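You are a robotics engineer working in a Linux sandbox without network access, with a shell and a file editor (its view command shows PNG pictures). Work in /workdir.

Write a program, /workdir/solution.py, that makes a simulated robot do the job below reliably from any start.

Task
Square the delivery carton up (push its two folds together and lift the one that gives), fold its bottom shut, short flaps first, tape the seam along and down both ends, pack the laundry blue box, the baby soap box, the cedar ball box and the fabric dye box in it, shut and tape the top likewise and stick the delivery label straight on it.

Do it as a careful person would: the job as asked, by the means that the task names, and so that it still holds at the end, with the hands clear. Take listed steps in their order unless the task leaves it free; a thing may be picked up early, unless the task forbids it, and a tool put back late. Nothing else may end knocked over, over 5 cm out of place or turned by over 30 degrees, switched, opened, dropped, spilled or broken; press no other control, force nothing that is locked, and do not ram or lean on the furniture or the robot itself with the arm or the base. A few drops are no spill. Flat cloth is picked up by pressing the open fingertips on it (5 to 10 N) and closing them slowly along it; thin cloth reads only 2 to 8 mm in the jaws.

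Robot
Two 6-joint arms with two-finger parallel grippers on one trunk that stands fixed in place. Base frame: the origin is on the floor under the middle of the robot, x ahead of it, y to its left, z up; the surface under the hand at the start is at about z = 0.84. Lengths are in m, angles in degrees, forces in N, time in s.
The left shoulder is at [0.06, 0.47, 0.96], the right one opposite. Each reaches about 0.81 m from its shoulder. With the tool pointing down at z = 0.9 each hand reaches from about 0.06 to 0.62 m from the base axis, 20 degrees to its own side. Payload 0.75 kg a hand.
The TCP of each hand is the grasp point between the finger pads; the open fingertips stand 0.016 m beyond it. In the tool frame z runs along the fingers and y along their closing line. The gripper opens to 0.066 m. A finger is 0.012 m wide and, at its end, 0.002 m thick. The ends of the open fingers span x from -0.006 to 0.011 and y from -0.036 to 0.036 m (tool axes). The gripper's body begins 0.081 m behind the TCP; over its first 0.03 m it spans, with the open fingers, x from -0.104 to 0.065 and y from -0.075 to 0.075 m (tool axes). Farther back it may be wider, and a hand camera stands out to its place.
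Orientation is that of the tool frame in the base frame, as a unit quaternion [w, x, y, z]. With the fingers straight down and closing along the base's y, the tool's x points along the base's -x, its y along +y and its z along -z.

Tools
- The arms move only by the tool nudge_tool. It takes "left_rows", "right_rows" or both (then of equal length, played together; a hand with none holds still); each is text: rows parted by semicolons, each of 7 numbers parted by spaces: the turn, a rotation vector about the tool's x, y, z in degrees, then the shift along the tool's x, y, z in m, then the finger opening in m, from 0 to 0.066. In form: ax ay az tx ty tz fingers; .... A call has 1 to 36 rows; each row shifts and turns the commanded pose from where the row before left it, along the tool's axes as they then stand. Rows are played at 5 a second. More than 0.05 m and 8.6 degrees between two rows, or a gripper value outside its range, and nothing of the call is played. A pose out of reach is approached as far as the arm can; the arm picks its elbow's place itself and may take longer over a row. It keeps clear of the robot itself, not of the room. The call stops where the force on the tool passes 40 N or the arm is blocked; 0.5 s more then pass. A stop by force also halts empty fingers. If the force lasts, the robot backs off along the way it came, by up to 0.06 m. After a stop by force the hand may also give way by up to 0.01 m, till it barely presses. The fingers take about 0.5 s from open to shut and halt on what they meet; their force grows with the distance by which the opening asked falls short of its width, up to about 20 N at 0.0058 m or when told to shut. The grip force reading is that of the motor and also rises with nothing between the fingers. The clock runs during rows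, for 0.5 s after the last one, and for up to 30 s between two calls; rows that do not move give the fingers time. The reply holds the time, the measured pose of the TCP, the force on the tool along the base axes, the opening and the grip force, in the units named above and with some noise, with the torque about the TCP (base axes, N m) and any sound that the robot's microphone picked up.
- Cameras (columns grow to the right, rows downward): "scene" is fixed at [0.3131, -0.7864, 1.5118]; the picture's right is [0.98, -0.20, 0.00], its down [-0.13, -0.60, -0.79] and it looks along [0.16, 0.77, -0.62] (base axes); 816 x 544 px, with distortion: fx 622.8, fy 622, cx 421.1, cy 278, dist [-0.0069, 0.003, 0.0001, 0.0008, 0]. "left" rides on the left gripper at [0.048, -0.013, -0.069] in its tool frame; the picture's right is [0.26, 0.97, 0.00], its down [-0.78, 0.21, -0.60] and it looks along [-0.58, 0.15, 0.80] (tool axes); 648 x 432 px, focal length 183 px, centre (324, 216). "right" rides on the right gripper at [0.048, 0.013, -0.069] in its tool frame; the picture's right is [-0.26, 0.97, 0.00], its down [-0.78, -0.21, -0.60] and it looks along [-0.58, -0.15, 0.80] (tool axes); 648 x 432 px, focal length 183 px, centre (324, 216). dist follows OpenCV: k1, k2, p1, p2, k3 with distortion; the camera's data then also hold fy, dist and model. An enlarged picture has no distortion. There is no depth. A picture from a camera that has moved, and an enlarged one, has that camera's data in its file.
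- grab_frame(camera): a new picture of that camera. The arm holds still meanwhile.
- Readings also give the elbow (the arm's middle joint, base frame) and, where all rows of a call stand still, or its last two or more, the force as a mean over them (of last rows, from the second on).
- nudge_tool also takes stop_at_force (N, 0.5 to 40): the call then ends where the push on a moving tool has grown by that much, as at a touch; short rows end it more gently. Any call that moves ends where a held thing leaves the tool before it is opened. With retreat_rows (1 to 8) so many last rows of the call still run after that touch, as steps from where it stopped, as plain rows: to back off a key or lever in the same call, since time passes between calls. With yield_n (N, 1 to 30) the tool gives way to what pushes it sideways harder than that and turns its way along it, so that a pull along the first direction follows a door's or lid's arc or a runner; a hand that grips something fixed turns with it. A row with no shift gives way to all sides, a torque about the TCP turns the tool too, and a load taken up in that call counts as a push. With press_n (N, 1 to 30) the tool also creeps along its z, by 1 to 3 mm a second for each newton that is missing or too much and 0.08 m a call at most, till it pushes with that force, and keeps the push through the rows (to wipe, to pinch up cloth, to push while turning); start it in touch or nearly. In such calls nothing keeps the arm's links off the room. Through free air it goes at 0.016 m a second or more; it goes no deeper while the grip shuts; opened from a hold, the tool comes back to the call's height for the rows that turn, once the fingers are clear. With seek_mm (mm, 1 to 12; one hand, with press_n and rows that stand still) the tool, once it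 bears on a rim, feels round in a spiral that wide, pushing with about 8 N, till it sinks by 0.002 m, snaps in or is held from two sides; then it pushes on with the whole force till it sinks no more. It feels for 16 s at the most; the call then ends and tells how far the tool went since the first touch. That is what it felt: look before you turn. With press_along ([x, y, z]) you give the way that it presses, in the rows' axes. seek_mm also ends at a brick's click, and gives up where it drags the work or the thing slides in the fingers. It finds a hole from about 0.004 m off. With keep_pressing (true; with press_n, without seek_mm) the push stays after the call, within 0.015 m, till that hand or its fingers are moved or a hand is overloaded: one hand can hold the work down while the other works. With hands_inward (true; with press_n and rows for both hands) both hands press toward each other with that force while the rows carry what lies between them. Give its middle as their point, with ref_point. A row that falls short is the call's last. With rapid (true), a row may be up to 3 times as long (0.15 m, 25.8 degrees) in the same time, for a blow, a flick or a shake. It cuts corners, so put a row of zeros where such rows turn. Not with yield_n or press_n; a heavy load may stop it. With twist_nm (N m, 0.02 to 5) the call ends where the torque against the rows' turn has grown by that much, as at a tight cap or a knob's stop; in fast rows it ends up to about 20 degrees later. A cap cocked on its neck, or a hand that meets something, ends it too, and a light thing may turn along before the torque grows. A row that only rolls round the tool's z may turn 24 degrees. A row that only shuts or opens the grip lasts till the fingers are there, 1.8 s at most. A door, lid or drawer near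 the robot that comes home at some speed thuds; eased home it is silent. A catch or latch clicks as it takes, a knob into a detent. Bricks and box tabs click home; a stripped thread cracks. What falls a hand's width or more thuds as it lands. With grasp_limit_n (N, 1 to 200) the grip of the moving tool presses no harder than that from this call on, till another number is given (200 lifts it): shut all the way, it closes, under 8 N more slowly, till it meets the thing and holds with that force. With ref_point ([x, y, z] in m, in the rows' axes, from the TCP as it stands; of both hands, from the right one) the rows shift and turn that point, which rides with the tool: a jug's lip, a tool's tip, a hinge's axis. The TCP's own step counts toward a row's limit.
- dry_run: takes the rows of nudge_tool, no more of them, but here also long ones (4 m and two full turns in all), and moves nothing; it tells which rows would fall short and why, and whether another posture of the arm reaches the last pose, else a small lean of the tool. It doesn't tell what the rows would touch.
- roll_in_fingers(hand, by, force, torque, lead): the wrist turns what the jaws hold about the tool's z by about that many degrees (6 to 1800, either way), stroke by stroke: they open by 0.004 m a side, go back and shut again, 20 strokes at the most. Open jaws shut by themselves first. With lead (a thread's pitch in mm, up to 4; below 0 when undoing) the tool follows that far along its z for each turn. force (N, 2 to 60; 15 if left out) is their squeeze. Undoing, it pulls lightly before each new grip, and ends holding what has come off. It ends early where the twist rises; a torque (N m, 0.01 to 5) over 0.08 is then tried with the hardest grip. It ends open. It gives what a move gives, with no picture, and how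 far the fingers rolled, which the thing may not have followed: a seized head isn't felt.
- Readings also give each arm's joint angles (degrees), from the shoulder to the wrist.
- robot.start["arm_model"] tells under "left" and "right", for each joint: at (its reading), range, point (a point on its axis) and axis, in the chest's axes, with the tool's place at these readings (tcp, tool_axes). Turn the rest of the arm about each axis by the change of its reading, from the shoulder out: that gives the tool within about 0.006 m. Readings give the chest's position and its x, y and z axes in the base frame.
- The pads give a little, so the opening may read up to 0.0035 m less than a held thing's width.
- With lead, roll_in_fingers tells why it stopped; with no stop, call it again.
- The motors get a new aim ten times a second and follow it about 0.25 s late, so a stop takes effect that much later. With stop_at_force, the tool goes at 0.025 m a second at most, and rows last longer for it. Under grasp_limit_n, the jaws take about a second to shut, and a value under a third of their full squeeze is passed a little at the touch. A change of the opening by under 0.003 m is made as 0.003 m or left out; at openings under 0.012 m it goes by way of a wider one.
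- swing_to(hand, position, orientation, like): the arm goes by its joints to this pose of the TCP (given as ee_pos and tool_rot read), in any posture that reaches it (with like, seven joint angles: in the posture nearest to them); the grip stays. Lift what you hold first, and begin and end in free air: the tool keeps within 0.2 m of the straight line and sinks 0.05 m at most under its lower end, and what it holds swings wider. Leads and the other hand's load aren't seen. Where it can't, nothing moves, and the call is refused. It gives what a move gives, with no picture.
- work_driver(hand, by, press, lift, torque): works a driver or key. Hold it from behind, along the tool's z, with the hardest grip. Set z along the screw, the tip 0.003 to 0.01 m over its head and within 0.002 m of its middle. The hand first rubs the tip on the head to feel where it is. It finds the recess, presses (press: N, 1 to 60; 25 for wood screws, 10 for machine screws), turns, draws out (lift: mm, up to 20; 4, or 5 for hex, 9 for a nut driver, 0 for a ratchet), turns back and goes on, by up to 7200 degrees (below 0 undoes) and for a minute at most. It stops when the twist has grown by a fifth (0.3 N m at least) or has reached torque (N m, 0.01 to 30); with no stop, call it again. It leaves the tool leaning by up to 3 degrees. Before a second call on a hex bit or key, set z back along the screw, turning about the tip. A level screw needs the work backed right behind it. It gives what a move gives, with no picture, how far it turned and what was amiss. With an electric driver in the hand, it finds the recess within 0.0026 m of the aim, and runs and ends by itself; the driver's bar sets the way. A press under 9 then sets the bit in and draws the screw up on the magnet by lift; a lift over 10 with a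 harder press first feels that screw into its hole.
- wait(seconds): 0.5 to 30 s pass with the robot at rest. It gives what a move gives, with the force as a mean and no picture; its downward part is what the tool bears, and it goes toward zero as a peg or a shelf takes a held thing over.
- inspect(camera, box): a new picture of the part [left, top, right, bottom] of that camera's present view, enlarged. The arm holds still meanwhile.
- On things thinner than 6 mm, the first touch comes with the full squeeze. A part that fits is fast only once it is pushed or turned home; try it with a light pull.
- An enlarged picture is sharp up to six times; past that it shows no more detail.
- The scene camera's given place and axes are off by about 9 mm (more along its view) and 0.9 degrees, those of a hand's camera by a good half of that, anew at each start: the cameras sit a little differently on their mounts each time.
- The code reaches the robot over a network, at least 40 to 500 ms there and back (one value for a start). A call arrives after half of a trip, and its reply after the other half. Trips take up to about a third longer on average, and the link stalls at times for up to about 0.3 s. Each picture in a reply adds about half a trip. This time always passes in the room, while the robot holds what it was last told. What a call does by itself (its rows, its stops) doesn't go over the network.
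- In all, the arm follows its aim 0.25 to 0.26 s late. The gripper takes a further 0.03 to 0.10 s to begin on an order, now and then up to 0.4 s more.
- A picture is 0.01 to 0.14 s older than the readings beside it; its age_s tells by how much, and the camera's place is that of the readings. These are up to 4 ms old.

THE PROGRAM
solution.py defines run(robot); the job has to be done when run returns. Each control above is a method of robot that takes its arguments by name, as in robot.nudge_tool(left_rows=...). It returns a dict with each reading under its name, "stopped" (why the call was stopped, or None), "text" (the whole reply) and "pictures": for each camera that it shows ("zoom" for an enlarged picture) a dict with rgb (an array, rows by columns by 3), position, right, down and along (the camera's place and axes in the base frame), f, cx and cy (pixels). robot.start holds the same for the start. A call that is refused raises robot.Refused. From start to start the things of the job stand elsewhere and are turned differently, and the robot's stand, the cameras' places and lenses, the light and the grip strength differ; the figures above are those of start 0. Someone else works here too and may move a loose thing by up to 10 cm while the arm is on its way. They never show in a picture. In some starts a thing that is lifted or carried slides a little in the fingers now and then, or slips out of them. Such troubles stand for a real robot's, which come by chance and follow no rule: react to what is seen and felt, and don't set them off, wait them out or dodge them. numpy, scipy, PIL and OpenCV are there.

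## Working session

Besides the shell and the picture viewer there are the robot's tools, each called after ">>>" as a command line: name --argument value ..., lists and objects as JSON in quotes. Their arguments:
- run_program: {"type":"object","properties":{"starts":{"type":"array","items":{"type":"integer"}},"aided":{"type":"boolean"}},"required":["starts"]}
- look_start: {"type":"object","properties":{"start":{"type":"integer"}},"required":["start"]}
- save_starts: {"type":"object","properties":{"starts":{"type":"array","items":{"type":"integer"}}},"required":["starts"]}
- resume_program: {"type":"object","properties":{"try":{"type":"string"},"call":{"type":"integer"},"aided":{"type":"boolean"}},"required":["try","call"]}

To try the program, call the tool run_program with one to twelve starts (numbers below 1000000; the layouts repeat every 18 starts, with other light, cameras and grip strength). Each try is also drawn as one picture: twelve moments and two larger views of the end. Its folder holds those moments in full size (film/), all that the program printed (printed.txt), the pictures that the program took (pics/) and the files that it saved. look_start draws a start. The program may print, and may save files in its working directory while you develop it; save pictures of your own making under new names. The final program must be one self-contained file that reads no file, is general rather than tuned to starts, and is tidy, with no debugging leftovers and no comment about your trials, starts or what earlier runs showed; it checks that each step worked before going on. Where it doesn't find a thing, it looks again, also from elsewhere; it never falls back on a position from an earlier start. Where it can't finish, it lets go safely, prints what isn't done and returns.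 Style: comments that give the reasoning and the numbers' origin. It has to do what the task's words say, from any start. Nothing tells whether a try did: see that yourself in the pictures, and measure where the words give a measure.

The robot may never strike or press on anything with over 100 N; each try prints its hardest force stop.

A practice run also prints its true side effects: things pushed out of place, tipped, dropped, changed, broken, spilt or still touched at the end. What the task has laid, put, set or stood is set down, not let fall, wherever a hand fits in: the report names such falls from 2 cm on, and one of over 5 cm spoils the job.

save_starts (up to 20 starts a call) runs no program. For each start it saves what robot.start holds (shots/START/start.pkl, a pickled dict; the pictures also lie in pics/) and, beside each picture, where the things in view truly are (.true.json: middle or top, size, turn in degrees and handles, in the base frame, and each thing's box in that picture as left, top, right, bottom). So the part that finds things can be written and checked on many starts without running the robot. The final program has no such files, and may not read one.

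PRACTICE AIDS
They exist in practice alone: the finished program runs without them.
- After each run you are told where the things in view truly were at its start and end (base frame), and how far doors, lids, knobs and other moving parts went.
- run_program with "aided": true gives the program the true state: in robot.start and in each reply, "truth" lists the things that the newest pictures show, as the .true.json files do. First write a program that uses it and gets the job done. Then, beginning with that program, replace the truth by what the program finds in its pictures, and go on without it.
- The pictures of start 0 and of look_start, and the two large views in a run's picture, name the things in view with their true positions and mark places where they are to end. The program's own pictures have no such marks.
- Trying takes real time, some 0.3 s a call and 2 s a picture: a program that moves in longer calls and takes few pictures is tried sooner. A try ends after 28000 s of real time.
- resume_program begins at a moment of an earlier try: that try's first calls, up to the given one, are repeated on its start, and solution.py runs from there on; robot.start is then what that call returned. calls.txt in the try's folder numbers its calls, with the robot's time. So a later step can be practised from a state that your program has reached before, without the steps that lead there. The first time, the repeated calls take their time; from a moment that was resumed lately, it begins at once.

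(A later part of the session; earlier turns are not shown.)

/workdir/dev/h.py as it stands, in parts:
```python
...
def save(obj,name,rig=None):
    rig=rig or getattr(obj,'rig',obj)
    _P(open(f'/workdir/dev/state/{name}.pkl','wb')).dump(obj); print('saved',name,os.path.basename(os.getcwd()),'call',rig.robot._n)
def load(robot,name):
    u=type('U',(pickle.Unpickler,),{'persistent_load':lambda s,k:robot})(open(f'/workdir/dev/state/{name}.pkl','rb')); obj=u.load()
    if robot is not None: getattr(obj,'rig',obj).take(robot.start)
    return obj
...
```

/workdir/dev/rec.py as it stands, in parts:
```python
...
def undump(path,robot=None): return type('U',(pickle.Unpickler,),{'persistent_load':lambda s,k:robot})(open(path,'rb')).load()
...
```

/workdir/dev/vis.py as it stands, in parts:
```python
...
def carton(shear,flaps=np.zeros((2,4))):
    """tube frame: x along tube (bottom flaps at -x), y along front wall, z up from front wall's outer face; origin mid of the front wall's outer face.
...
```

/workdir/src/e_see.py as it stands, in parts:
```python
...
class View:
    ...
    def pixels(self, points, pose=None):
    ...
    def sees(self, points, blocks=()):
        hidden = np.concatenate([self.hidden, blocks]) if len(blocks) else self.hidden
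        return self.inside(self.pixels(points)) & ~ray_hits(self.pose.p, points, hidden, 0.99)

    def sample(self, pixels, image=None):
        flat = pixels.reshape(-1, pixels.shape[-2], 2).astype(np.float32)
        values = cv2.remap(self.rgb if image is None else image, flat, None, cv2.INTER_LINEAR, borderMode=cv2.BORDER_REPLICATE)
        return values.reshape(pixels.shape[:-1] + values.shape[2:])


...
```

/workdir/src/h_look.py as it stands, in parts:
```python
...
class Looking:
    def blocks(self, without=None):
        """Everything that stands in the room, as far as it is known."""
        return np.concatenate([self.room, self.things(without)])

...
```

```bash
cd /workdir; cat src/f_calibrate.py src/h_look.py
```

```text
from e_see import *
# ---------------------------------------------------------------- calibration


def on_table(values, height=TABLE):
    return Pose((values[0], values[1], height), rot_z(values[2]))


def flat_blocks(values):
    return lying(on_table(values), 2).blocks()


def tint_of(views, place):
    """The gains for red, green and blue that take a camera's cast out, judged by the flat carton at that place."""
    points = place([(x, y, 0.01) for x in np.linspace(-0.1, 0.1, 9) for y in np.linspace(-0.23, 0.08, 13)])
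    found = np.log(np.concatenate([view.sample(view.pixels(points), view.raw)[view.sees(points)] for view in views]) + 4)
    cast = np.median(found - found[:, 1:2], 0) - CARD_TINT if len(found) > 15 else 0 * X
    return np.exp(-np.clip(cast, -0.1, 0.1))


def calibrate(rig, views, place):
    """Find what the joints' readings lack and how the cameras sit, from the outline of the flat carton.

    `place` is roughly where that lies. Returns it better, and for each view the share of the outline that agrees."""
    # Per arm: the joints' zeros are off by about 2 degrees, the camera by half of the scene camera's stated 9 mm and
    # 0.9 degrees, and the foot by a few millimetres and tenths of a degree.
    spread = np.r_[np.tile([2.0] * 6 + [4.0] * 3 + [0.6] * 3 + [2.5] * 3 + [0.25] * 2, 2), [9.0] * 3, [0.9] * 3, 0.03, 0.03, 5]
    prior = values = np.r_[np.zeros(40), place]

    def settings(values):
        found = {None: (values[34:40],)}
        for arm, own in zip(rig.arms, (values[:17], values[17:34])):
            found[arm] = own[6:12], own[:6], nudged(np.r_[own[12:], 0], arm.shoulder) * arm.drawn
        return found

    def adopt(values):
        rig.mount = values[34:40]
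        for arm in rig.arms:
            arm.mount, arm.error, arm.base = settings(values)[arm]
        for camera in rig.tints:
            rig.tints[camera] = tint_of([view for view in views if view.camera == camera], on_table(values[40:]))
        for view in views:
            view.update()

    adopt(values)
    for reach in (None, 20, 10, 5, 3):
        blocks, outlines = flat_blocks(values[40:]), []
        for view in views:
            # At first a camera may be off by so much that the outline has to be searched for.
            seen = blocks if reach else sweep_for([view], blocks, ['card'], 0.064, (-8, -4, 0, 4, 8))[0](blocks)
            outlines.append(Outline(view, seen, step=0.012).match(['card', 'dark'], reach or 12))

        def misses(values):
            blocks, found = flat_blocks(values[40:]), settings(values)
            return np.concatenate([line.misses(line.on(blocks), line.view.placed(*found[line.view.arm]))
                                   for line in outlines])

        values = solve(misses, values, spread, prior, max(0.5, (reach or 36) / 6), 3)[0]
        adopt(values)
    blocks = flat_blocks(values[40:])
    return values[40:], [(np.abs(line.misses(line.on(blocks))) < 1.3).sum() / max(len(line.at), 25) for line in outlines]


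def calibration_postures(arm, target, blocks, count=9):
    """Postures as unlike each other as can be from which the hand's camera sees the target, in a handy order."""
    random, found = np.random.default_rng(0), []
    for _ in range(8000):
        R = aim(random.uniform(-130, 130), random.uniform(10, 100), random.choice([0, 0, 90, -90, 180]) + random.uniform(-30, 30))
        # A camera has a free view along the fingers and a little toward the camera block.
        sight = R @ unit(vec(-0.3, 0, 1) + random.uniform(-0.25, 0.25, 3))
        pose = Pose(target - sight * random.uniform(0.17, 0.4), R)
        if (len(found) < 200 and sight[2] < -0.5 and TABLE + 0.15 < pose.p[2] < TABLE + 0.33
                and arm.stretch(pose) < REACH - 0.01):
            found += [q for q in arm.postures(pose, 20) if 15 < q[4] < 100 and abs(q[3]) < 120
                      and gap_to(arm, q, blocks) > 0.04]
    if len(found) < 2 * count:
        raise Trouble(f'the {arm.name} hand cannot get a view of the carton')
    scaled = np.array(found) * vec(2, 2, 2, 0.7, 1, 0.7)
    apart = np.linalg.norm(scaled[:, None] - scaled, axis=2)
    chosen = [0]
    while len(chosen) < count:
        chosen.append(apart[:, chosen].min(1).argmax())
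    way = [arm.q]
    while chosen:
        chosen.sort(key=lambda index: -np.abs(found[index] - way[-1]).max())
        way.append(found[chosen.pop()])
    return way[1:]
from f_calibrate import *
# ---------------------------------------------------------------- looking

PLATFORM = span((-0.3, 0.2), (-0.7, 0.7), (0.7, 0.833))  # what the arms stand on
WORK_AREA = vec(0.47, -0.1, TABLE)  # the middle of what both hands reach; the search for the carton starts here
CAMERA = vec(0.048, 0, -0.069)  # where a hand's camera rides, but for 13 mm to the side
IN_JAWS = vec(8, 1.5, 8, 1.5, 8, 1.5)  # how a held thing may sit off, in tool axes: the jaws fix it along their line
HELD_DOWN = vec(8, 8, 3, 2, 2, 2)  # how the carton may slide and tip under the hands
LYING_STILL = vec(15, 15, 0.5, 0.1, 0.1, 8)  # how far a thing on the table may be from its guess: mm and degrees


class Looking:
    def blocks(self, without=None):
        """Everything that stands in the room, as far as it is known."""
        return np.concatenate([self.room, self.things(without)])

    def things(self, without=None, carried=False):
        known = [thing for thing in (self.carton, self.gun, self.label, self.feeder, *self.boards, *self.boxes)
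                 if thing and thing.pose and thing is not without and (carried or not thing.holder)]
        return np.concatenate([np.zeros((0, 8, 3))] + [thing.blocks() for thing in known])

    def travel(self, arm, pose, grip=None, like=None):
        if grip is not None and grip != arm.grip:
            self.rig.move({arm: float(grip)})
        for tries_left in (2, 1, 0):
            try:
                return travel(self.rig, arm, pose, self.blocks(), like, self.held[arm.name])
            except Stopped:
                if not tries_left:
                    raise

    def rest(self, arm):
        """Fold the arm up at its own side, out of the other one's way and of the scene camera's view."""
        q = vec(15 * arm.side, -25, 110, 0, 70, 0)
        self.travel(arm, arm.forward(q), None if arm.load else OPEN, q)

    def shot(self, camera):
        return View(self.rig.take(self.robot.grab_frame(camera=camera))['pictures'][camera], self.rig, camera)

    def watch(self, arm, point, distance, swerve=0, dip=45):
        """Take a picture of a point from about that far, from the arm's own side or `swerve` degrees round."""
        other = self.rig.arms[arm is self.left]
        blocks = np.concatenate([self.blocks(), other.solid(other.q)])
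        toward = heading(point - arm.shoulder) + swerve
        for more, steeper, round_ in itertools.product((0, 0.05, 0.1, 0.18), (0, -12, 12, -24), (0, -20, 20)):
            # The free part of the picture is centred 14 degrees off the fingers' direction.
            eye = Pose(point, aim(toward + round_, dip + steeper)).ahead(-distance - more)
            pose = eye * Pose(R=rot_y(14)) * Pose(-CAMERA)
            q = arm.posture(pose, vec(0, 0, 90, 0, 0, 0))
            if (q is not None and arm.stretch(pose) < REACH and abs(q[4]) > 10
                    and gap_to(arm, q, blocks, self.held[arm.name]) > 0.035):
                if norm(pose.p - arm.pose.p) > 0.015 or np.abs(q - arm.q).max() > 6 or arm.grip < OPEN:
                    self.travel(arm, pose, None if arm.load else OPEN, q)
                break
        return self.shot(arm.name)

    def find_flat_carton(self):
        """Find the flat carton, and calibrate the arms and the cameras on it."""
        rig = self.rig
        for swerve in (0, 25, -25):
            views = [self.watch(arm, WORK_AREA, 0.42, swerve * arm.side, 50) for arm in rig.arms] + [self.shot('scene')]
            start = vec(WORK_AREA[0], WORK_AREA[1] + WIDE / 2, 0)
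            found = sweep_for(views, flat_blocks(start), ['tan'], 0.24, range(-24, 25, 8), step=0.012)[0] * on_table(start)
            place = vec(*found.p[:2], heading(found.R[:, 0]))
            self.carton = lying(found, 2)
            views = []
            for arm, other in (rig.arms, rig.arms[::-1]):
                self.rest(other)
                if arm is self.left:
                    self.rest(arm)
                    views.append(self.shot('scene'))
                for q in calibration_postures(arm, self.carton.pose.p, self.blocks()):
                    self.travel(arm, arm.forward(q), like=q)
                    views.append(self.shot(arm.name))
            place, agreement = calibrate(rig, views, place)
            rig.take({})
            for arm in rig.arms:
                arm.q_goal, arm.goal = arm.q, arm.pose
            self.carton = lying(on_table(place), 2)
            print('calibrated', place, np.round(agreement, 2))
            if min(np.sort(agreement[1:10])[2], np.sort(agreement[10:])[2]) > 0.75:
                return views
        raise Trouble('the flat carton was not found')

    def fit_thing(self, thing, views, guess, spread=LYING_STILL, frame=Pose(), **options):
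        """The pose near a guess, both in the axes of `frame`, that agrees best with the views, and how well it does."""
        def pose(values):
            return nudged(values, guess.p) * guess

        values, _, agreement = fit(views, lambda values: (frame * pose(values))(thing.shape), np.zeros(6), spread,
                                   thing.colours, self.things(thing, True), step=min(0.008, thing.size[1] / 10), **options)
        return pose(values), agreement

    def support(self, point):
        """The height of the table, or of the board, under a point."""
        over = [board for board in self.boards if board.pose
                and (np.abs(board.pose.inv()(point)[:2]) < board.size[:2] / 2).all()]
        return TABLE + BOARD * bool(over)

    def search(self, thing, views, guess, reach, turns, enough=0.6):
        """Look for a thing on the table up to `reach` from a guess. Notes where it is, and tells how well it agrees, or 0."""
        pose, agreement = self.fit_thing(thing, views, guess)
        if agreement < enough + 0.2:
            for motion in sweep_for(views, guess(thing.shape), thing.colours, reach, turns, self.things(thing, True),
                                    min(0.008, thing.size[1] / 8))[:5]:
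                pose, agreement = max((pose, agreement), self.fit_thing(thing, views, motion * guess), key=lambda pair: pair[1])
                if agreement > enough + 0.25:
                    break
        self.seen(thing, views, pose, agreement)
        if agreement > enough:
            thing.pose = pose
        return agreement * (agreement > enough)

    def survey(self):
        """Find everything on the table."""
        views = self.find_flat_carton()
        flat = self.carton.blocks()
        (near, right, _), (far, left, _) = flat.min((0, 1)), flat.max((0, 1))
        over_table = [view for view in views if view.pose.p[0] > near]
        (self.table_edge, self.table_slant), _, agreement = fit(
            over_table, lambda values: Pose((values[0], 0, TABLE), rot_z(values[1]))(span((0, 1), (-1.5, 1.5), (-0.001, 0))[None]),
            vec(near - 0.04, 0), vec(0.05, 1), ['white'], flat, (70, 25, 8, 4), step=0.02)
        print('edge', self.table_edge, agreement)
        corners = (self.table_edge, right - 0.35), (far + 0.1, left + 0.35)
        for swerve in (0, 30, -30):
            roll = spot(views, ['tape'], *corners, TABLE + 0.05, 0.1)
            goods = np.mean([spot(views, box.colours, *corners, TABLE + 0.035, 0.04) for box in self.boxes], 0)
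            close = [self.watch(self.right, roll - 0.07 * X, 0.3, swerve + more, dip) for more, dip in ((0, 75), (45, 60))]
            self.rest(self.right)
            close += [self.watch(self.left, goods + 0.02 * X, 0.3, swerve + more, dip) for more, dip in ((30, 55), (-15, 70))]
            views += close
            found = [self.gun.pose or self.search(self.gun, close[:2], Pose(vec(*(roll - ROLL)[:2], TABLE + BOARD + 0.029)), 0.04, range(-40, 41, 10))]
            for box in self.boxes:
                guess = Pose(spot(close[2:], box.colours, *corners, TABLE + BOARD + box.size[2] / 2, 0.04))
                found.append(box.pose or self.search(box, close[2:] + views[:1], guess, 0.02, range(0, 180, 15)))
            guess = Pose(spot(views, ['dark'], goods[:2] - (0, 0.15), goods[:2] + (0.3, 0.15), TABLE + BOARD + FEEDER[2] / 2, 0.1))
            found.append(self.feeder.pose or self.search(self.feeder, close[2:] + views[:1], guess, 0.05, range(-20, 21, 10), 0.35))
            top = (self.feeder.pose or guess) * Pose((-0.025, 0, FEEDER[2] / 2))
            found.append(self.label.pose or self.search(self.label, close[2:] + views[:1], top, 0.04, range(-10, 11, 5), 0.5))
            for board, middle, pair in zip(self.boards, (roll - ROLL, goods + 0.09 * X), (close[:2], close[2:])):
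                found.append(board.pose or self.search(board, pair + views[:1], Pose(vec(*middle[:2], TABLE + BOARD)), 0.06, range(-20, 21, 5), 0.4))
            if all(found):
                break
        else:
            raise Trouble('not all the things of the job were found')
        # The instruction sheet leans away behind the carton; the hands keep out of that wedge.
        self.room = np.array([PLATFORM, on_table((self.table_edge, 0, self.table_slant))(span((0, 0.8), (-0.9, 0.9), (-0.14, 0))),
                              Pose((far + 0.09, (left + right) / 2, TABLE), rot_y(30))(span((0, 0.2), (-0.25, 0.2), (0, 0.35)))])

    def see(self, thing, arm, distance=0.24, dip=65):
        """Find a thing that lies on the table anew; someone may have moved it by 0.1 m. Looks from three sides."""
        views = []
        for swerve in (0, 35, -35):
            views.append(self.watch(arm, thing.pose(thing.shape).mean((0, 1)), distance + abs(swerve) / 400, swerve, dip))
            if self.search(thing, views, thing.pose, 0.12 if swerve else 0.02, range(-45, 46, 15)):
                return
        raise Trouble(f'the {thing.name} was not found')

    def stays(self, thing, arm, within=0.004):
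        """From where the hand is now, just before it takes a thing: is that still where it was seen?"""
        before = thing.pose
        return self.search(thing, [self.shot(arm.name)], before, 0.01, (0,), 0.5) and np.abs(
            thing.pose(thing.shape) - before(thing.shape)).max() < within

    def shots(self, *cameras):
        return [self.shot(camera) for camera in cameras]

    def see_held(self, thing, views):
        """Measure how a thing sits in the jaws. It may have slid down between them, or swung about their line."""
        hand = thing.holder.pose
        spread = IN_JAWS * (1 if thing is self.gun else vec(1, 1, 1, 3, 1, 3))  # a box is held at the fingertips only
        down = unit((hand.R.T @ -Z) * (1, 0, 1))
        pose, agreement = thing.in_hand, 0
        for slide, swing in itertools.product((0, 0.015, 0.03), (0, 18, -18, 36, -36, 54, -54)):
            guess = (thing.in_hand + down * slide).turned(swing * Y, thing.pinch)
            found, score = self.fit_thing(thing, views, guess, spread, hand)
            if score > agreement + 0.08:
                pose, agreement = found, score
            if agreement > 0.65:
                break
        self.seen(thing, views, hand * pose, agreement)
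        if agreement > 0.5:
            thing.in_hand = pose
            self.held[thing.holder.name] = pose(edge_points(thing.parts, 0.03))
        return agreement > 0.5

    def fit_carton(self, views, guess, spread=LYING_STILL):
        taped = guess.flaps[BOTTOM].max() > 45
        place = place_of(guess) if guess.lies else guess.pose

        def model(values):
            pose = nudged(values[:6], place.p) * place
            return lying(pose, values[6]) if guess.lies else Carton(pose, values[6], [guess.flaps[BOTTOM], values[7:]])

        prior = np.r_[np.zeros(6), guess.shear, guess.flaps[TOP]]
        spread = np.r_[spread, 0.3 if taped or guess.shear < 5 else 8, [10] * 4]
        values, _, agreement = fit(views, lambda values: model(values).blocks(), prior, spread, guess.colours,
                                   self.things(self.carton, True), (20, 10, 5, 3))
        return model(values), agreement

    def find_carton(self, views, guesses, enough):
        """The carton that agrees best with the views, from guesses of which the likeliest comes first.

        If none agrees well enough where it is guessed, each is also tried up to 0.12 m and 30 degrees from there."""
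        carton, agreement = guesses[0], 0
        for moved in (False, True):
            for guess in guesses if agreement < enough else ():
                motions = sweep_for(views, guess.blocks(), guess.colours, 0.12, range(-30, 31, 10))[:2] if moved else [Pose()]
                for motion in motions:
                    found, score = self.fit_carton(views, Carton(motion * guess.pose, guess.shear, guess.flaps))
                    if score > agreement + 0.04:
                        carton, agreement = found, score
        self.seen_carton(views, carton, agreement)
        return carton, agreement

    def see_carton(self, *others):
        """Draw both hands back, and find the carton's place and its folds from them. `others` is how else it may be."""
        views = []
        for swerve in (0, 25, -25):
            middle = self.carton.blocks().mean((0, 1))
            views += [self.watch(arm, middle, 0.36, swerve, 45) for arm in self.rig.arms if not arm.load]
            views += [] if swerve else [self.shot('scene')]
            carton, agreement = self.find_carton(views, [self.carton, *others], 0.72)
            if agreement > 0.6:
                self.carton = carton
                return
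        raise Trouble('the carton was not found as it should be')

    def carton_stays(self):
        """From where the hands are now, just before they touch the carton: is it still where it was seen?"""
        carton, agreement = self.find_carton(self.shots('left', 'right', 'scene'), [self.carton], 0.55)
        # From so near, with the hands in the way, a corner may seem up to 10 mm off.
        if agreement > 0.55 and np.abs(carton.blocks()[::3] - self.carton.blocks()[::3]).max() > 0.015:
            self.carton = carton
            raise Trouble('the carton has been moved')

    def track_carton(self):
        """While the left hand holds the carton's lid down: follow how it has slid or tipped. Returns the views."""
        views = self.shots('left', 'scene')
        carton, agreement = self.fit_carton(views, self.carton, HELD_DOWN)
        self.seen_carton(views, carton, agreement)
        if agreement < 0.4:
            raise Trouble('the carton is no longer under the left hand')
        if agreement > 0.6:
            self.carton.pose = carton.pose
        return views

    def carry(self, arm, thing, mass, pinch=TIP):
        """Note that the hand now holds the thing, at that z of the tool. The jaws have squared and centred it."""
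        seat = arm.pose.inv() * thing.pose
        seat = seat.turned(np.degrees(np.cross(seat.R[:, 1], Y)) * np.sign(seat.R[1, 1]), pinch * Z)
        thing.holder, thing.in_hand, thing.pinch = arm, seat - Y * seat(thing.handle)[1], pinch * Z
        arm.load = (mass, thing.in_hand.p, arm.opening)
        self.held[arm.name] = thing.in_hand(edge_points(thing.parts, 0.03))

    def let_go(self, thing):
        arm = thing.holder
        thing.pose, thing.holder = arm.pose * thing.in_hand, None
        arm.load, self.held[arm.name] = None, ()

    def set_down(self, thing, place, opening, like=None):
        """Lay a held thing on the table, as it has been seen to sit in the jaws."""
        rig, arm = self.rig, thing.holder
        low = place * thing.in_hand.inv()
        self.travel(arm, low + 0.09 * Z, like=like)
        rig.move({arm: low + 0.025 * Z}, speed=0.08)
        rig.settle(arm)
        rig.move({arm: low}, speed=0.03)
        self.let_go(thing)
        thing.pose = place
        rig.move({arm: [opening, low + 0.11 * Z]}, speed=0.08)

    def seen_carton(self, views, carton, agreement):
        pass

    def seen(self, thing, views, pose, agreement):
        pass
```

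```bash
cd /workdir; cat runs/112_start9/log.txt | head -40; ls runs/112_start9 runs/112_start9/looks runs/112_start9/pics | head -120; cat dev/tints.py
```

```text
== survey call 1 t=0 made 0
calibrated [0.451 -0.106 0.982] [0.79 0.83 0.96 0.97 0.8 1. 0.85 0.89 1. 0.95 0.92 0.92 1. 1. 0.4 1. 1. 1. 0.92]
gauge [6 9 0] 1.0 [[0.7, 0.2, -0.2, 1.3, 2.0, -1.4], [1.0, -0.2, -0.5, 1.1, -3.4, -3.7]]
edge 0.2752051364495845 0.34342105263157896
[57] see gun 0.80 err [3.6 2. -0. ] yaw 1.3
[57] see laundry 0.48 err [0.2 -0.2 -0.1] yaw -0.6
[57] see baby 0.96 err [0.4 -0.4 0. ] yaw -0.6
[57] see cedar 0.90 err [-0.1 -1.1 -0. ] yaw -0.6
[57] see fabric 0.88 err [-1. -2.1 0. ] yaw -0.5
[57] see feeder 0.54 err [0.7 -1.6 0.3] yaw -0.5
[57] see label 0.75 err [-1.7 0.2 -0.1] yaw -0.4
[57] see board 0.96 err [2. 1.4 -0.3] yaw 0.4
[57] see board 0.18 err [1.7 4.9 0.4] yaw -0.8
[66] see laundry 0.27 err [6.3 0.5 -0.1] yaw -8.0
[66] see board 0.15 err [0.4 3.9 0.5] yaw -0.9
[75] see laundry 0.50 err [0.6 -0.6 -0.1] yaw -0.4
[75] see board 0.18 err [2. 4.2 0.4] yaw -0.8
TROUBLE not all the things of the job were found call 75
 at call 75 survey:145 < go:81
runs/112_start9:
before_survey.pkl
calls.txt
film
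film.png
log.txt
looks
pics
printed.txt
solution.py
texts.txt
trace.pkl
trouble_075.pkl

runs/112_start9/looks:
048_cal.pkl
057_baby_soap_box.pkl
057_cedar_ball_box.pkl
057_fabric_dye_box.pkl
057_goods_board.pkl
057_label.pkl
057_label_feeder.pkl
057_laundry_blue_box.pkl
057_tape_gun.pkl
057_tape_gun_board.pkl
066_goods_board.pkl
066_laundry_blue_box.pkl
075_goods_board.pkl
075_laundry_blue_box.pkl

runs/112_start9/pics:
000_left.json
000_left.png
000_right.json
000_right.png
000_scene.json
000_scene.png
003_left.json
003_left.png
007_right.json
007_right.png
008_scene.json
008_scene.png
011_scene.json
011_scene.png
013_left.json
013_left.png
015_left.json
015_left.png
018_left.json
018_left.png
020_left.json
020_left.png
022_left.json
022_left.png
025_left.json
025_left.png
027_left.json
027_left.png
030_left.json
030_left.png
032_left.json
032_left.png
036_right.json
036_right.png
038_right.json
038_right.png
041_right.json
041_right.png
043_right.json
043_right.png
045_right.json
045_right.png
048_right.json
048_right.png
050_right.json
050_right.png
053_right.json
053_right.png
055_right.json
055_right.png
058_right.json
058_right.png
060_right.json
060_right.png
064_left.json
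064_left.png
066_left.json
066_left.png
069_right.json
069_right.png
071_right.json
071_right.png
075_left.json
075_left.png
077_left.json
077_left.png
080_right.json
080_right.png
082_right.json
082_right.png
085_left.json
085_left.png
088_left.json
088_left.png
from job import *
for f in sorted(sum([glob.glob(f'/workdir/runs/{a}*/looks/*_cal.pkl') for a in sys.argv[1:]],[])):
    j,V=undump(f)[:2]; B=j.carton.blocks(); c=j.carton.pose.p; lo,hi=B.min((0,1)),B.max((0,1))
    card=np.array([(x,y,TABLE+.012) for x in np.linspace(lo[0]+.02,hi[0]-.02,8) for y in np.linspace(lo[1]+.02,hi[1]-.02,10)])
    tab=np.array([(hi[0]+d,y,TABLE) for d in (.015,.025) for y in np.linspace(lo[1],hi[1],20)]+[(lo[0]-.015,y,TABLE) for y in np.linspace(lo[1],hi[1],20)])
    o=[]
    for cam in ('left','right','scene'):
        for P in (card,tab):
            rgb=np.concatenate([v.sample(v.pixels(P),v.raw)[v.sees(P)] for v in V if v.camera==cam]); t=rgb*j.rig.tints[cam]
            L=np.log(t+4); o.append('%s %3d%% %3d %+.2f %+.2f'%(cam[0] if P is card else '',100*(rgb.max(1)>245).mean(),np.median(rgb[:,1]),np.median(L[:,0]-L[:,1]),np.median(L[:,2]-L[:,1])))
        o.append('(%+.2f %+.2f)|'%tuple(np.log(j.rig.tints[cam])[::2]))
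    print(f[14:25].replace('start',''),*o)
```

```bash
cd /workdir/dev; cat > /tmp/a.py <<'E'
import sys; sys.path.insert(0,'/workdir/dev')
from job import *
j,V=undump('/workdir/runs/112_start9/looks/048_cal.pkl')[:2]
B=j.carton.blocks(); lo,hi=B.min((0,1)),B.max((0,1))
card=np.array([(x,y,TABLE+.012) for x in np.linspace(lo[0]+.02,hi[0]-.02,8) for y in np.linspace(lo[1]+.02,hi[1]-.02,10)])
tab=np.array([(hi[0]+d,y,TABLE) for d in (.015,.025) for y in np.linspace(lo[1],hi[1],20)]+[(lo[0]-.015,y,TABLE) for y in np.linspace(lo[1],hi[1],20)])
for v in V:
    o=[]
    for P in (card,tab):
        rgb=v.sample(v.pixels(P),v.raw)[v.sees(P)]
        if len(rgb): o.append(np.median(rgb,0).round())
    print(v.camera,*o)
print(j.rig.tints)
E
python3 /tmp/a.py; python3 tints.py 111 112; python3 - <<'E'
from PIL import Image
ims=[Image.open(f'/workdir/runs/112_start9/pics/{n}.png') for n in ('000_left','064_left','058_right','000_right')]
W=Image.new('RGB',(1296,864))
for i,im in enumerate(ims): W.paste(im,(648*(i%2),432*(i//2)))
W.save('/tmp/m.png')
E
```

```text
scene [161. 141. 109.] [213. 221. 221.]
left [210. 152. 108.] [255. 236. 218.]
left [231. 170. 120.] [254. 254. 236.]
left [243. 179. 128.] [247. 213. 180.]
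left [230. 167. 120.] [255. 254. 237.]
left [218. 160. 113.] [255. 245. 223.]
left [237. 173. 124.] [255. 255. 245.]
left [211. 153. 108.] [255. 241. 223.]
left [219. 159. 113.] [255. 251. 232.]
left [226. 164. 117.] [255. 249. 229.]
right [173. 148. 113.] [222. 223. 214.]
right [164. 140. 107.] [187. 176. 158.]
right [163. 136. 104.] [218. 218. 216.]
right [170. 145. 110.] [223. 225. 224.]
right [170. 146. 111.] [217. 221. 217.]
right [165. 141. 107.] [223. 225. 223.]
right [165. 140. 107.] [215. 216. 214.]
right [172. 147. 112.] [231. 233. 231.]
right [175. 150. 115.] [224. 225. 215.]
{'scene': array([0.995, 1.   , 1.011]), 'left': array([0.905, 1.   , 1.095]), 'right': array([0.967, 1.   , 1.022])}
111_6/ l   0% 148 +0.12 -0.24   26% 231 -0.03 +0.00 (-0.03 +0.00)| r   0% 154 +0.12 -0.24   41% 233 -0.02 -0.01 (+0.01 -0.02)| s   0% 122 +0.12 -0.24    0% 198 -0.06 +0.02 (+0.00 +0.01)|
111_7/ l   0% 162 +0.12 -0.24   39% 237 -0.02 +0.02 (-0.00 +0.06)| r   0% 141 +0.13 -0.24    8% 215 -0.03 +0.02 (-0.05 +0.07)| s   0% 148 +0.12 -0.24   15% 236 -0.04 +0.02 (-0.01 +0.06)|
111_8/ l   0% 148 +0.13 -0.24   38% 236 -0.03 +0.00 (+0.01 -0.00)| r   0% 128 +0.12 -0.24    0% 205 -0.04 +0.01 (-0.01 +0.01)| s   0% 128 +0.12 -0.24    8% 207 -0.05 +0.01 (+0.00 -0.01)|
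112_10 l   0% 144 +0.12 -0.24    6% 226 -0.03 +0.01 (-0.00 +0.05)| r   0% 161 +0.12 -0.24   57% 251 -0.01 +0.02 (+0.01 +0.04)| s   0% 147 +0.12 -0.24    0% 234 -0.04 +0.02 (+0.01 +0.05)|
112_11 l   0% 159 +0.12 -0.24   47% 241 -0.02 -0.00 (-0.02 +0.00)| r   0% 157 +0.12 -0.24   56% 242 -0.03 -0.01 (+0.02 -0.02)| s   0% 161 +0.13 -0.24  100% 254 -0.03 +0.00 (+0.01 +0.01)|
112_12 l   0% 155 +0.12 -0.24   27% 237 -0.02 +0.01 (+0.01 +0.03)| r   0% 144 +0.12 -0.24   10% 221 -0.02 +0.01 (+0.03 +0.02)| s   0% 152 +0.12 -0.24   27% 238 -0.03 +0.01 (+0.01 +0.02)|
112_13 l   0% 168 +0.12 -0.24   66% 247 -0.01 -0.05 (+0.00 -0.05)| r   0% 168 +0.12 -0.24   67% 248 -0.00 -0.07 (+0.02 -0.07)| s   0% 171 +0.12 -0.24  100% 254 -0.00 -0.07 (+0.04 -0.07)|
112_15 l   0% 145 +0.13 -0.24   20% 224 -0.02 -0.03 (-0.02 -0.04)| r   0% 168 +0.12 -0.24   60% 247 -0.00 -0.05 (-0.00 -0.05)| s   0% 158 +0.12 -0.24  100% 241 -0.02 -0.03 (+0.04 -0.07)|
112_16 l   0% 151 +0.12 -0.24   37% 234 -0.03 +0.01 (+0.02 -0.01)| r   0% 140 +0.12 -0.24    2% 222 -0.04 +0.01 (-0.02 +0.04)| s   0% 127 +0.12 -0.24    0% 198 -0.04 +0.02 (-0.04 +0.05)|
112_22 l   0% 148 +0.13 -0.24   16% 223 -0.04 +0.02 (-0.08 +0.07)| r   0% 138 +0.13 -0.24    1% 211 -0.04 +0.02 (-0.07 +0.08)| s   0% 143 +0.13 -0.24    0% 228 -0.05 +0.02 (-0.05 +0.06)|
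112_9/ l   3% 162 +0.21 -0.24   90% 248 -0.07 +0.01 (-0.10 +0.09)| r   0% 144 +0.12 -0.24    7% 222 -0.04 +0.01 (-0.03 +0.02)| s   0% 141 +0.12 -0.24    0% 221 -0.04 +0.01 (-0.00 +0.01)|
```

View /tmp/m.png

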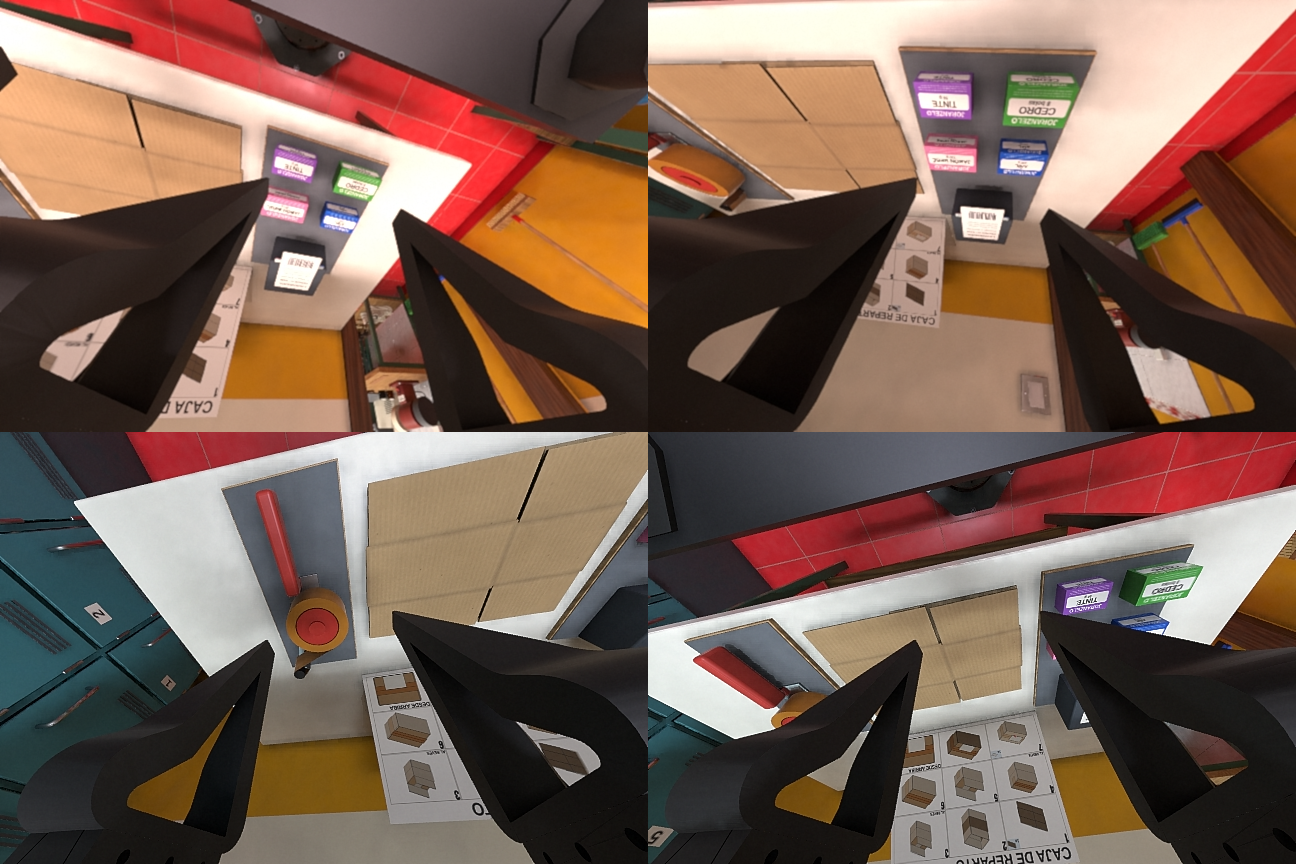

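```bash
cd /workdir/dev; cat casts.py; ls ../shots | wc -l; ls ../shots/9 ../shots/9/pics; cat ../shots/9/pics/000_left.true.json | head -c 1500
```

```text
from job import *
import json
out=[]
for d in sorted(glob.glob('/workdir/shots/*'),key=lambda d:int(d.split('/')[-1])):
    S=pickle.load(open(d+'/start.pkl','rb')); rig=Rig(type('r',(),{'start':S})())
    T=sum([json.load(open(f)) if isinstance(json.load(open(f)),list) else json.load(open(f)).get('things',[]) for f in glob.glob(d+'/pics/*.true.json')],[])
    t=[x for x in T if x['name']=='delivery carton left wall']
    if not t: print(d,'none'); continue
    c=vec(*(t[0].get('centre') or t[0].get('middle')))
    P=np.array([(c[0]+x,c[1]+y,.852) for x in np.linspace(-.09,.09,9) for y in np.linspace(-.26,.04,13)]); o=[]
    for cam in ('left','right','scene'):
        v=View(S['pictures'][cam],rig,cam); rgb=v.sample(v.pixels(P),v.raw)[v.sees(P)]
        if len(rgb)>15: L=np.log(rgb+4); o.append([*(np.median(L-L[:,1:2],0)-CARD_TINT)[::2],np.median(rgb[:,1])])
        else: o.append([np.nan]*3)
    out.append(o)
    if np.nanmax(np.abs(np.array(o)[:,:2]))>.075: print(d[15:],np.round(o,2).tolist())
A=np.array(out); print(np.nanstd(A,0).round(3),np.nanmin(A,0).round(2),np.nanmax(A,0).round(2))
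36
../shots/9:
pics
start.pkl

../shots/9/pics:
000_left.json
000_left.png
000_left.true.json
000_right.json
000_right.png
000_right.true.json
000_scene.json
000_scene.png
000_scene.true.json
{"time_s": 0.0, "things": [{"name": "laundry blue box", "centre": [0.434, 0.192, 0.869], "size": [0.07, 0.042, 0.036], "yaw": -91.0, "tilt": 0, "foot_top_z": [0.851, 0.887], "box": [320, 201, 360, 234]}, {"name": "delivery carton inside", "top": [0.4, -0.115, 0.918], "size": [0.208, 0.138], "yaw": -90.0}, {"name": "baby soap box", "centre": [0.431, 0.082, 0.868], "size": [0.08, 0.046, 0.034], "yaw": -91.0, "tilt": 0, "foot_top_z": [0.851, 0.885], "box": [261, 186, 309, 223]}, {"name": "cedar ball box", "centre": [0.349, 0.195, 0.87], "size": [0.074, 0.044, 0.038], "yaw": -91.0, "tilt": 0, "foot_top_z": [0.851, 0.889], "box": [332, 161, 383, 202]}, {"name": "fabric dye box", "centre": [0.347, 0.085, 0.867], "size": [0.066, 0.04, 0.032], "yaw": -91.0, "tilt": 0, "foot_top_z": [0.851, 0.883], "box": [272, 143, 317, 183]}, {"name": "delivery label", "centre": [0.558, 0.134, 0.926], "size": [0.076, 0.114, 0.0], "yaw": -91.0, "tilt": 0, "foot_top_z": [0.925, 0.927], "box": [275, 252, 322, 290]}, {"name": "delivery carton left bottom flap", "centre": [0.36, -0.08, 0.848], "handles": [[0.33, -0.104, 0.849]], "moves": "turns", "axis": [0.0, -1.0, 0.03], "pivot": [0.398, -0.08, 0.848], "now": 0.0, "shut_open": [90.0, 0.0], "box": [132, 99, 242, 173]}, {"name": "delivery carton front bottom flap", "centre": [0.356, -0.115, 0.842], "handles": [[0.326, -0.079, 0.842]], "moves": "turns", "axis": [0.0, 1.0, 0.0], "pivot": [0.394, -0.115, 0.842], "now": 0.0, "shut_open": [90.0, 0.0], "box": 
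```

>>> save_starts --starts '[36,37,38,39,40,41,42,43,44,45,46,47,48,49,50,51,52,53,54,55]'

```text
shots/36: start.pkl, pics/000_scene.true.json, pics/000_right.true.json, pics/000_left.true.json
shots/37: start.pkl, pics/000_scene.true.json, pics/000_right.true.json, pics/000_left.true.json
shots/38: start.pkl, pics/000_scene.true.json, pics/000_right.true.json, pics/000_left.true.json
shots/39: start.pkl, pics/000_scene.true.json, pics/000_right.true.json, pics/000_left.true.json
shots/40: start.pkl, pics/000_scene.true.json, pics/000_right.true.json, pics/000_left.true.json
shots/41: start.pkl, pics/000_scene.true.json, pics/000_right.true.json, pics/000_left.true.json
shots/42: start.pkl, pics/000_scene.true.json, pics/000_right.true.json, pics/000_left.true.json
shots/43: start.pkl, pics/000_scene.true.json, pics/000_right.true.json, pics/000_left.true.json
shots/44: start.pkl, pics/000_scene.true.json, pics/000_right.true.json, pics/000_left.true.json
shots/45: start.pkl, pics/000_scene.true.json, pics/000_right.true.json, pics/000_left.true.json
shots/46: start.pkl, pics/000_scene.true.json, pics/000_right.true.json, pics/000_left.true.json
shots/47: start.pkl, pics/000_scene.true.json, pics/000_right.true.json, pics/000_left.true.json
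shots/48: start.pkl, pics/000_scene.true.json, pics/000_right.true.json, pics/000_left.true.json
shots/49: start.pkl, pics/000_scene.true.json, pics/000_right.true.json, pics/000_left.true.json
shots/50: start.pkl, pics/000_scene.true.json, pics/000_right.true.json, pics/000_left.true.json
shots/51: start.pkl, pics/000_scene.true.json, pics/000_right.true.json, pics/000_left.true.json
shots/52: start.pkl, pics/000_scene.true.json, pics/000_right.true.json, pics/000_left.true.json
shots/53: start.pkl, pics/000_scene.true.json, pics/000_right.true.json, pics/000_left.true.json
shots/54: start.pkl, pics/000_scene.true.json, pics/000_right.true.json, pics/000_left.true.json
shots/55: start.pkl, pics/000_scene.true.json, pics/000_right.true.json, pics/000_left.true.json
```

```bash
cd /workdir/dev; python3 casts.py 2>&1 | tail -30; python3 - <<'E'
import json
print(json.load(open('/workdir/runs/112_start9/pics/064_left.json')))
from PIL import Image
import numpy as np
for p in ('/workdir/shots/9/pics/000_left.png','/workdir/runs/112_start9/pics/000_left.png'):
    a=np.array(Image.open(p)); print(a[140:160,150:200].mean((0,1)))
E
```

```text
2 [[0.0, -0.05, 133.66], [0.03, -0.08, 150.08], [0.07, -0.07, 130.4]]
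7 [[0.0, -0.08, 148.71], [0.05, -0.08, 127.76], [0.01, -0.07, 143.59]]
14 [[nan, nan, nan], [0.02, -0.02, 148.13], [0.09, -0.04, 134.04]]
22 [[nan, nan, nan], [0.06, -0.09, 135.56], [0.06, -0.06, 136.34]]
24 [[0.03, -0.02, 144.17], [-0.02, -0.03, 156.08], [0.08, -0.04, 145.77]]
27 [[nan, nan, nan], [0.09, -0.08, 120.85], [0.02, -0.03, 123.3]]
31 [[0.04, -0.05, 132.41], [0.03, -0.03, 109.33], [0.08, -0.06, 147.18]]
33 [[0.02, -0.08, 165.19], [-0.0, -0.03, 110.93], [0.01, -0.03, 155.52]]
49 [[nan, nan, nan], [-0.08, 0.03, 124.62], [-0.05, 0.01, 133.03]]
53 [[0.04, -0.08, 95.8], [0.04, -0.08, 98.61], [0.03, -0.06, 137.72]]
55 [[0.12, -0.1, 101.75], [0.03, -0.07, 133.7], [0.03, -0.04, 154.6]]
[[ 0.027  0.035 18.425]
 [ 0.031  0.032 15.892]
 [ 0.033  0.03  14.732]] [[ -0.02  -0.1   95.8 ]
 [ -0.08  -0.09  98.61]
 [ -0.05  -0.07 115.35]] [[  0.12   0.04 165.19]
 [  0.09   0.05 165.76]
 [  0.09   0.07 179.11]]
{'position': [0.2344, 0.149, 1.1215], 'right': [0.0569, 0.9908, -0.1227], 'down': [0.5468, 0.072, 0.8341], 'along': [0.8353, -0.1146, -0.5377], 'f': 182.7, 'cx': 324.0, 'cy': 216.0, 'age_s': 0.043}
[223.236 161.854 114.858]
[223.236 161.854 114.858]
```

```bash
cd /workdir/dev; sed -i 's/rgb=v.sample(v.pixels(P),v.raw)\[v.sees(P)\]/rgb=v.sample(v.pixels(P),v.raw)[v.inside(v.pixels(P))]; rgb=rgb[rgb[:,1]>70]/' casts.py; python3 casts.py 2>&1 | tail -30
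```

```text
2 [[0.0, -0.04, 134.62], [0.03, -0.08, 149.63], [0.07, -0.07, 130.4]]
7 [[-0.0, -0.09, 146.95], [0.05, -0.08, 127.96], [0.01, -0.07, 143.59]]
9 [[0.19, -0.09, 168.68], [0.03, -0.03, 141.19], [0.01, -0.02, 136.16]]
14 [[nan, nan, nan], [0.02, -0.02, 148.34], [0.09, -0.04, 134.04]]
22 [[nan, nan, nan], [0.06, -0.09, 135.52], [0.06, -0.06, 136.34]]
24 [[0.03, -0.01, 148.63], [-0.02, -0.03, 156.85], [0.08, -0.04, 146.06]]
27 [[0.05, -0.07, 137.18], [0.09, -0.08, 121.4], [0.02, -0.03, 123.3]]
31 [[0.03, -0.05, 135.1], [0.03, -0.03, 109.95], [0.08, -0.06, 147.34]]
33 [[0.02, -0.08, 165.75], [-0.0, -0.03, 111.31], [0.01, -0.03, 155.52]]
49 [[nan, nan, nan], [-0.08, 0.03, 125.93], [-0.05, 0.01, 133.52]]
53 [[0.04, -0.08, 111.0], [0.04, -0.08, 99.14], [0.03, -0.06, 138.5]]
55 [[0.12, -0.1, 102.52], [0.03, -0.07, 134.62], [0.03, -0.04, 154.6]]
[[ 0.038  0.037 16.994]
 [ 0.031  0.032 15.744]
 [ 0.033  0.03  14.702]] [[ -0.05  -0.1   95.29]
 [ -0.08  -0.09  99.14]
 [ -0.05  -0.07 115.35]] [[  0.19   0.05 168.68]
 [  0.09   0.05 165.77]
 [  0.09   0.07 179.11]]
```

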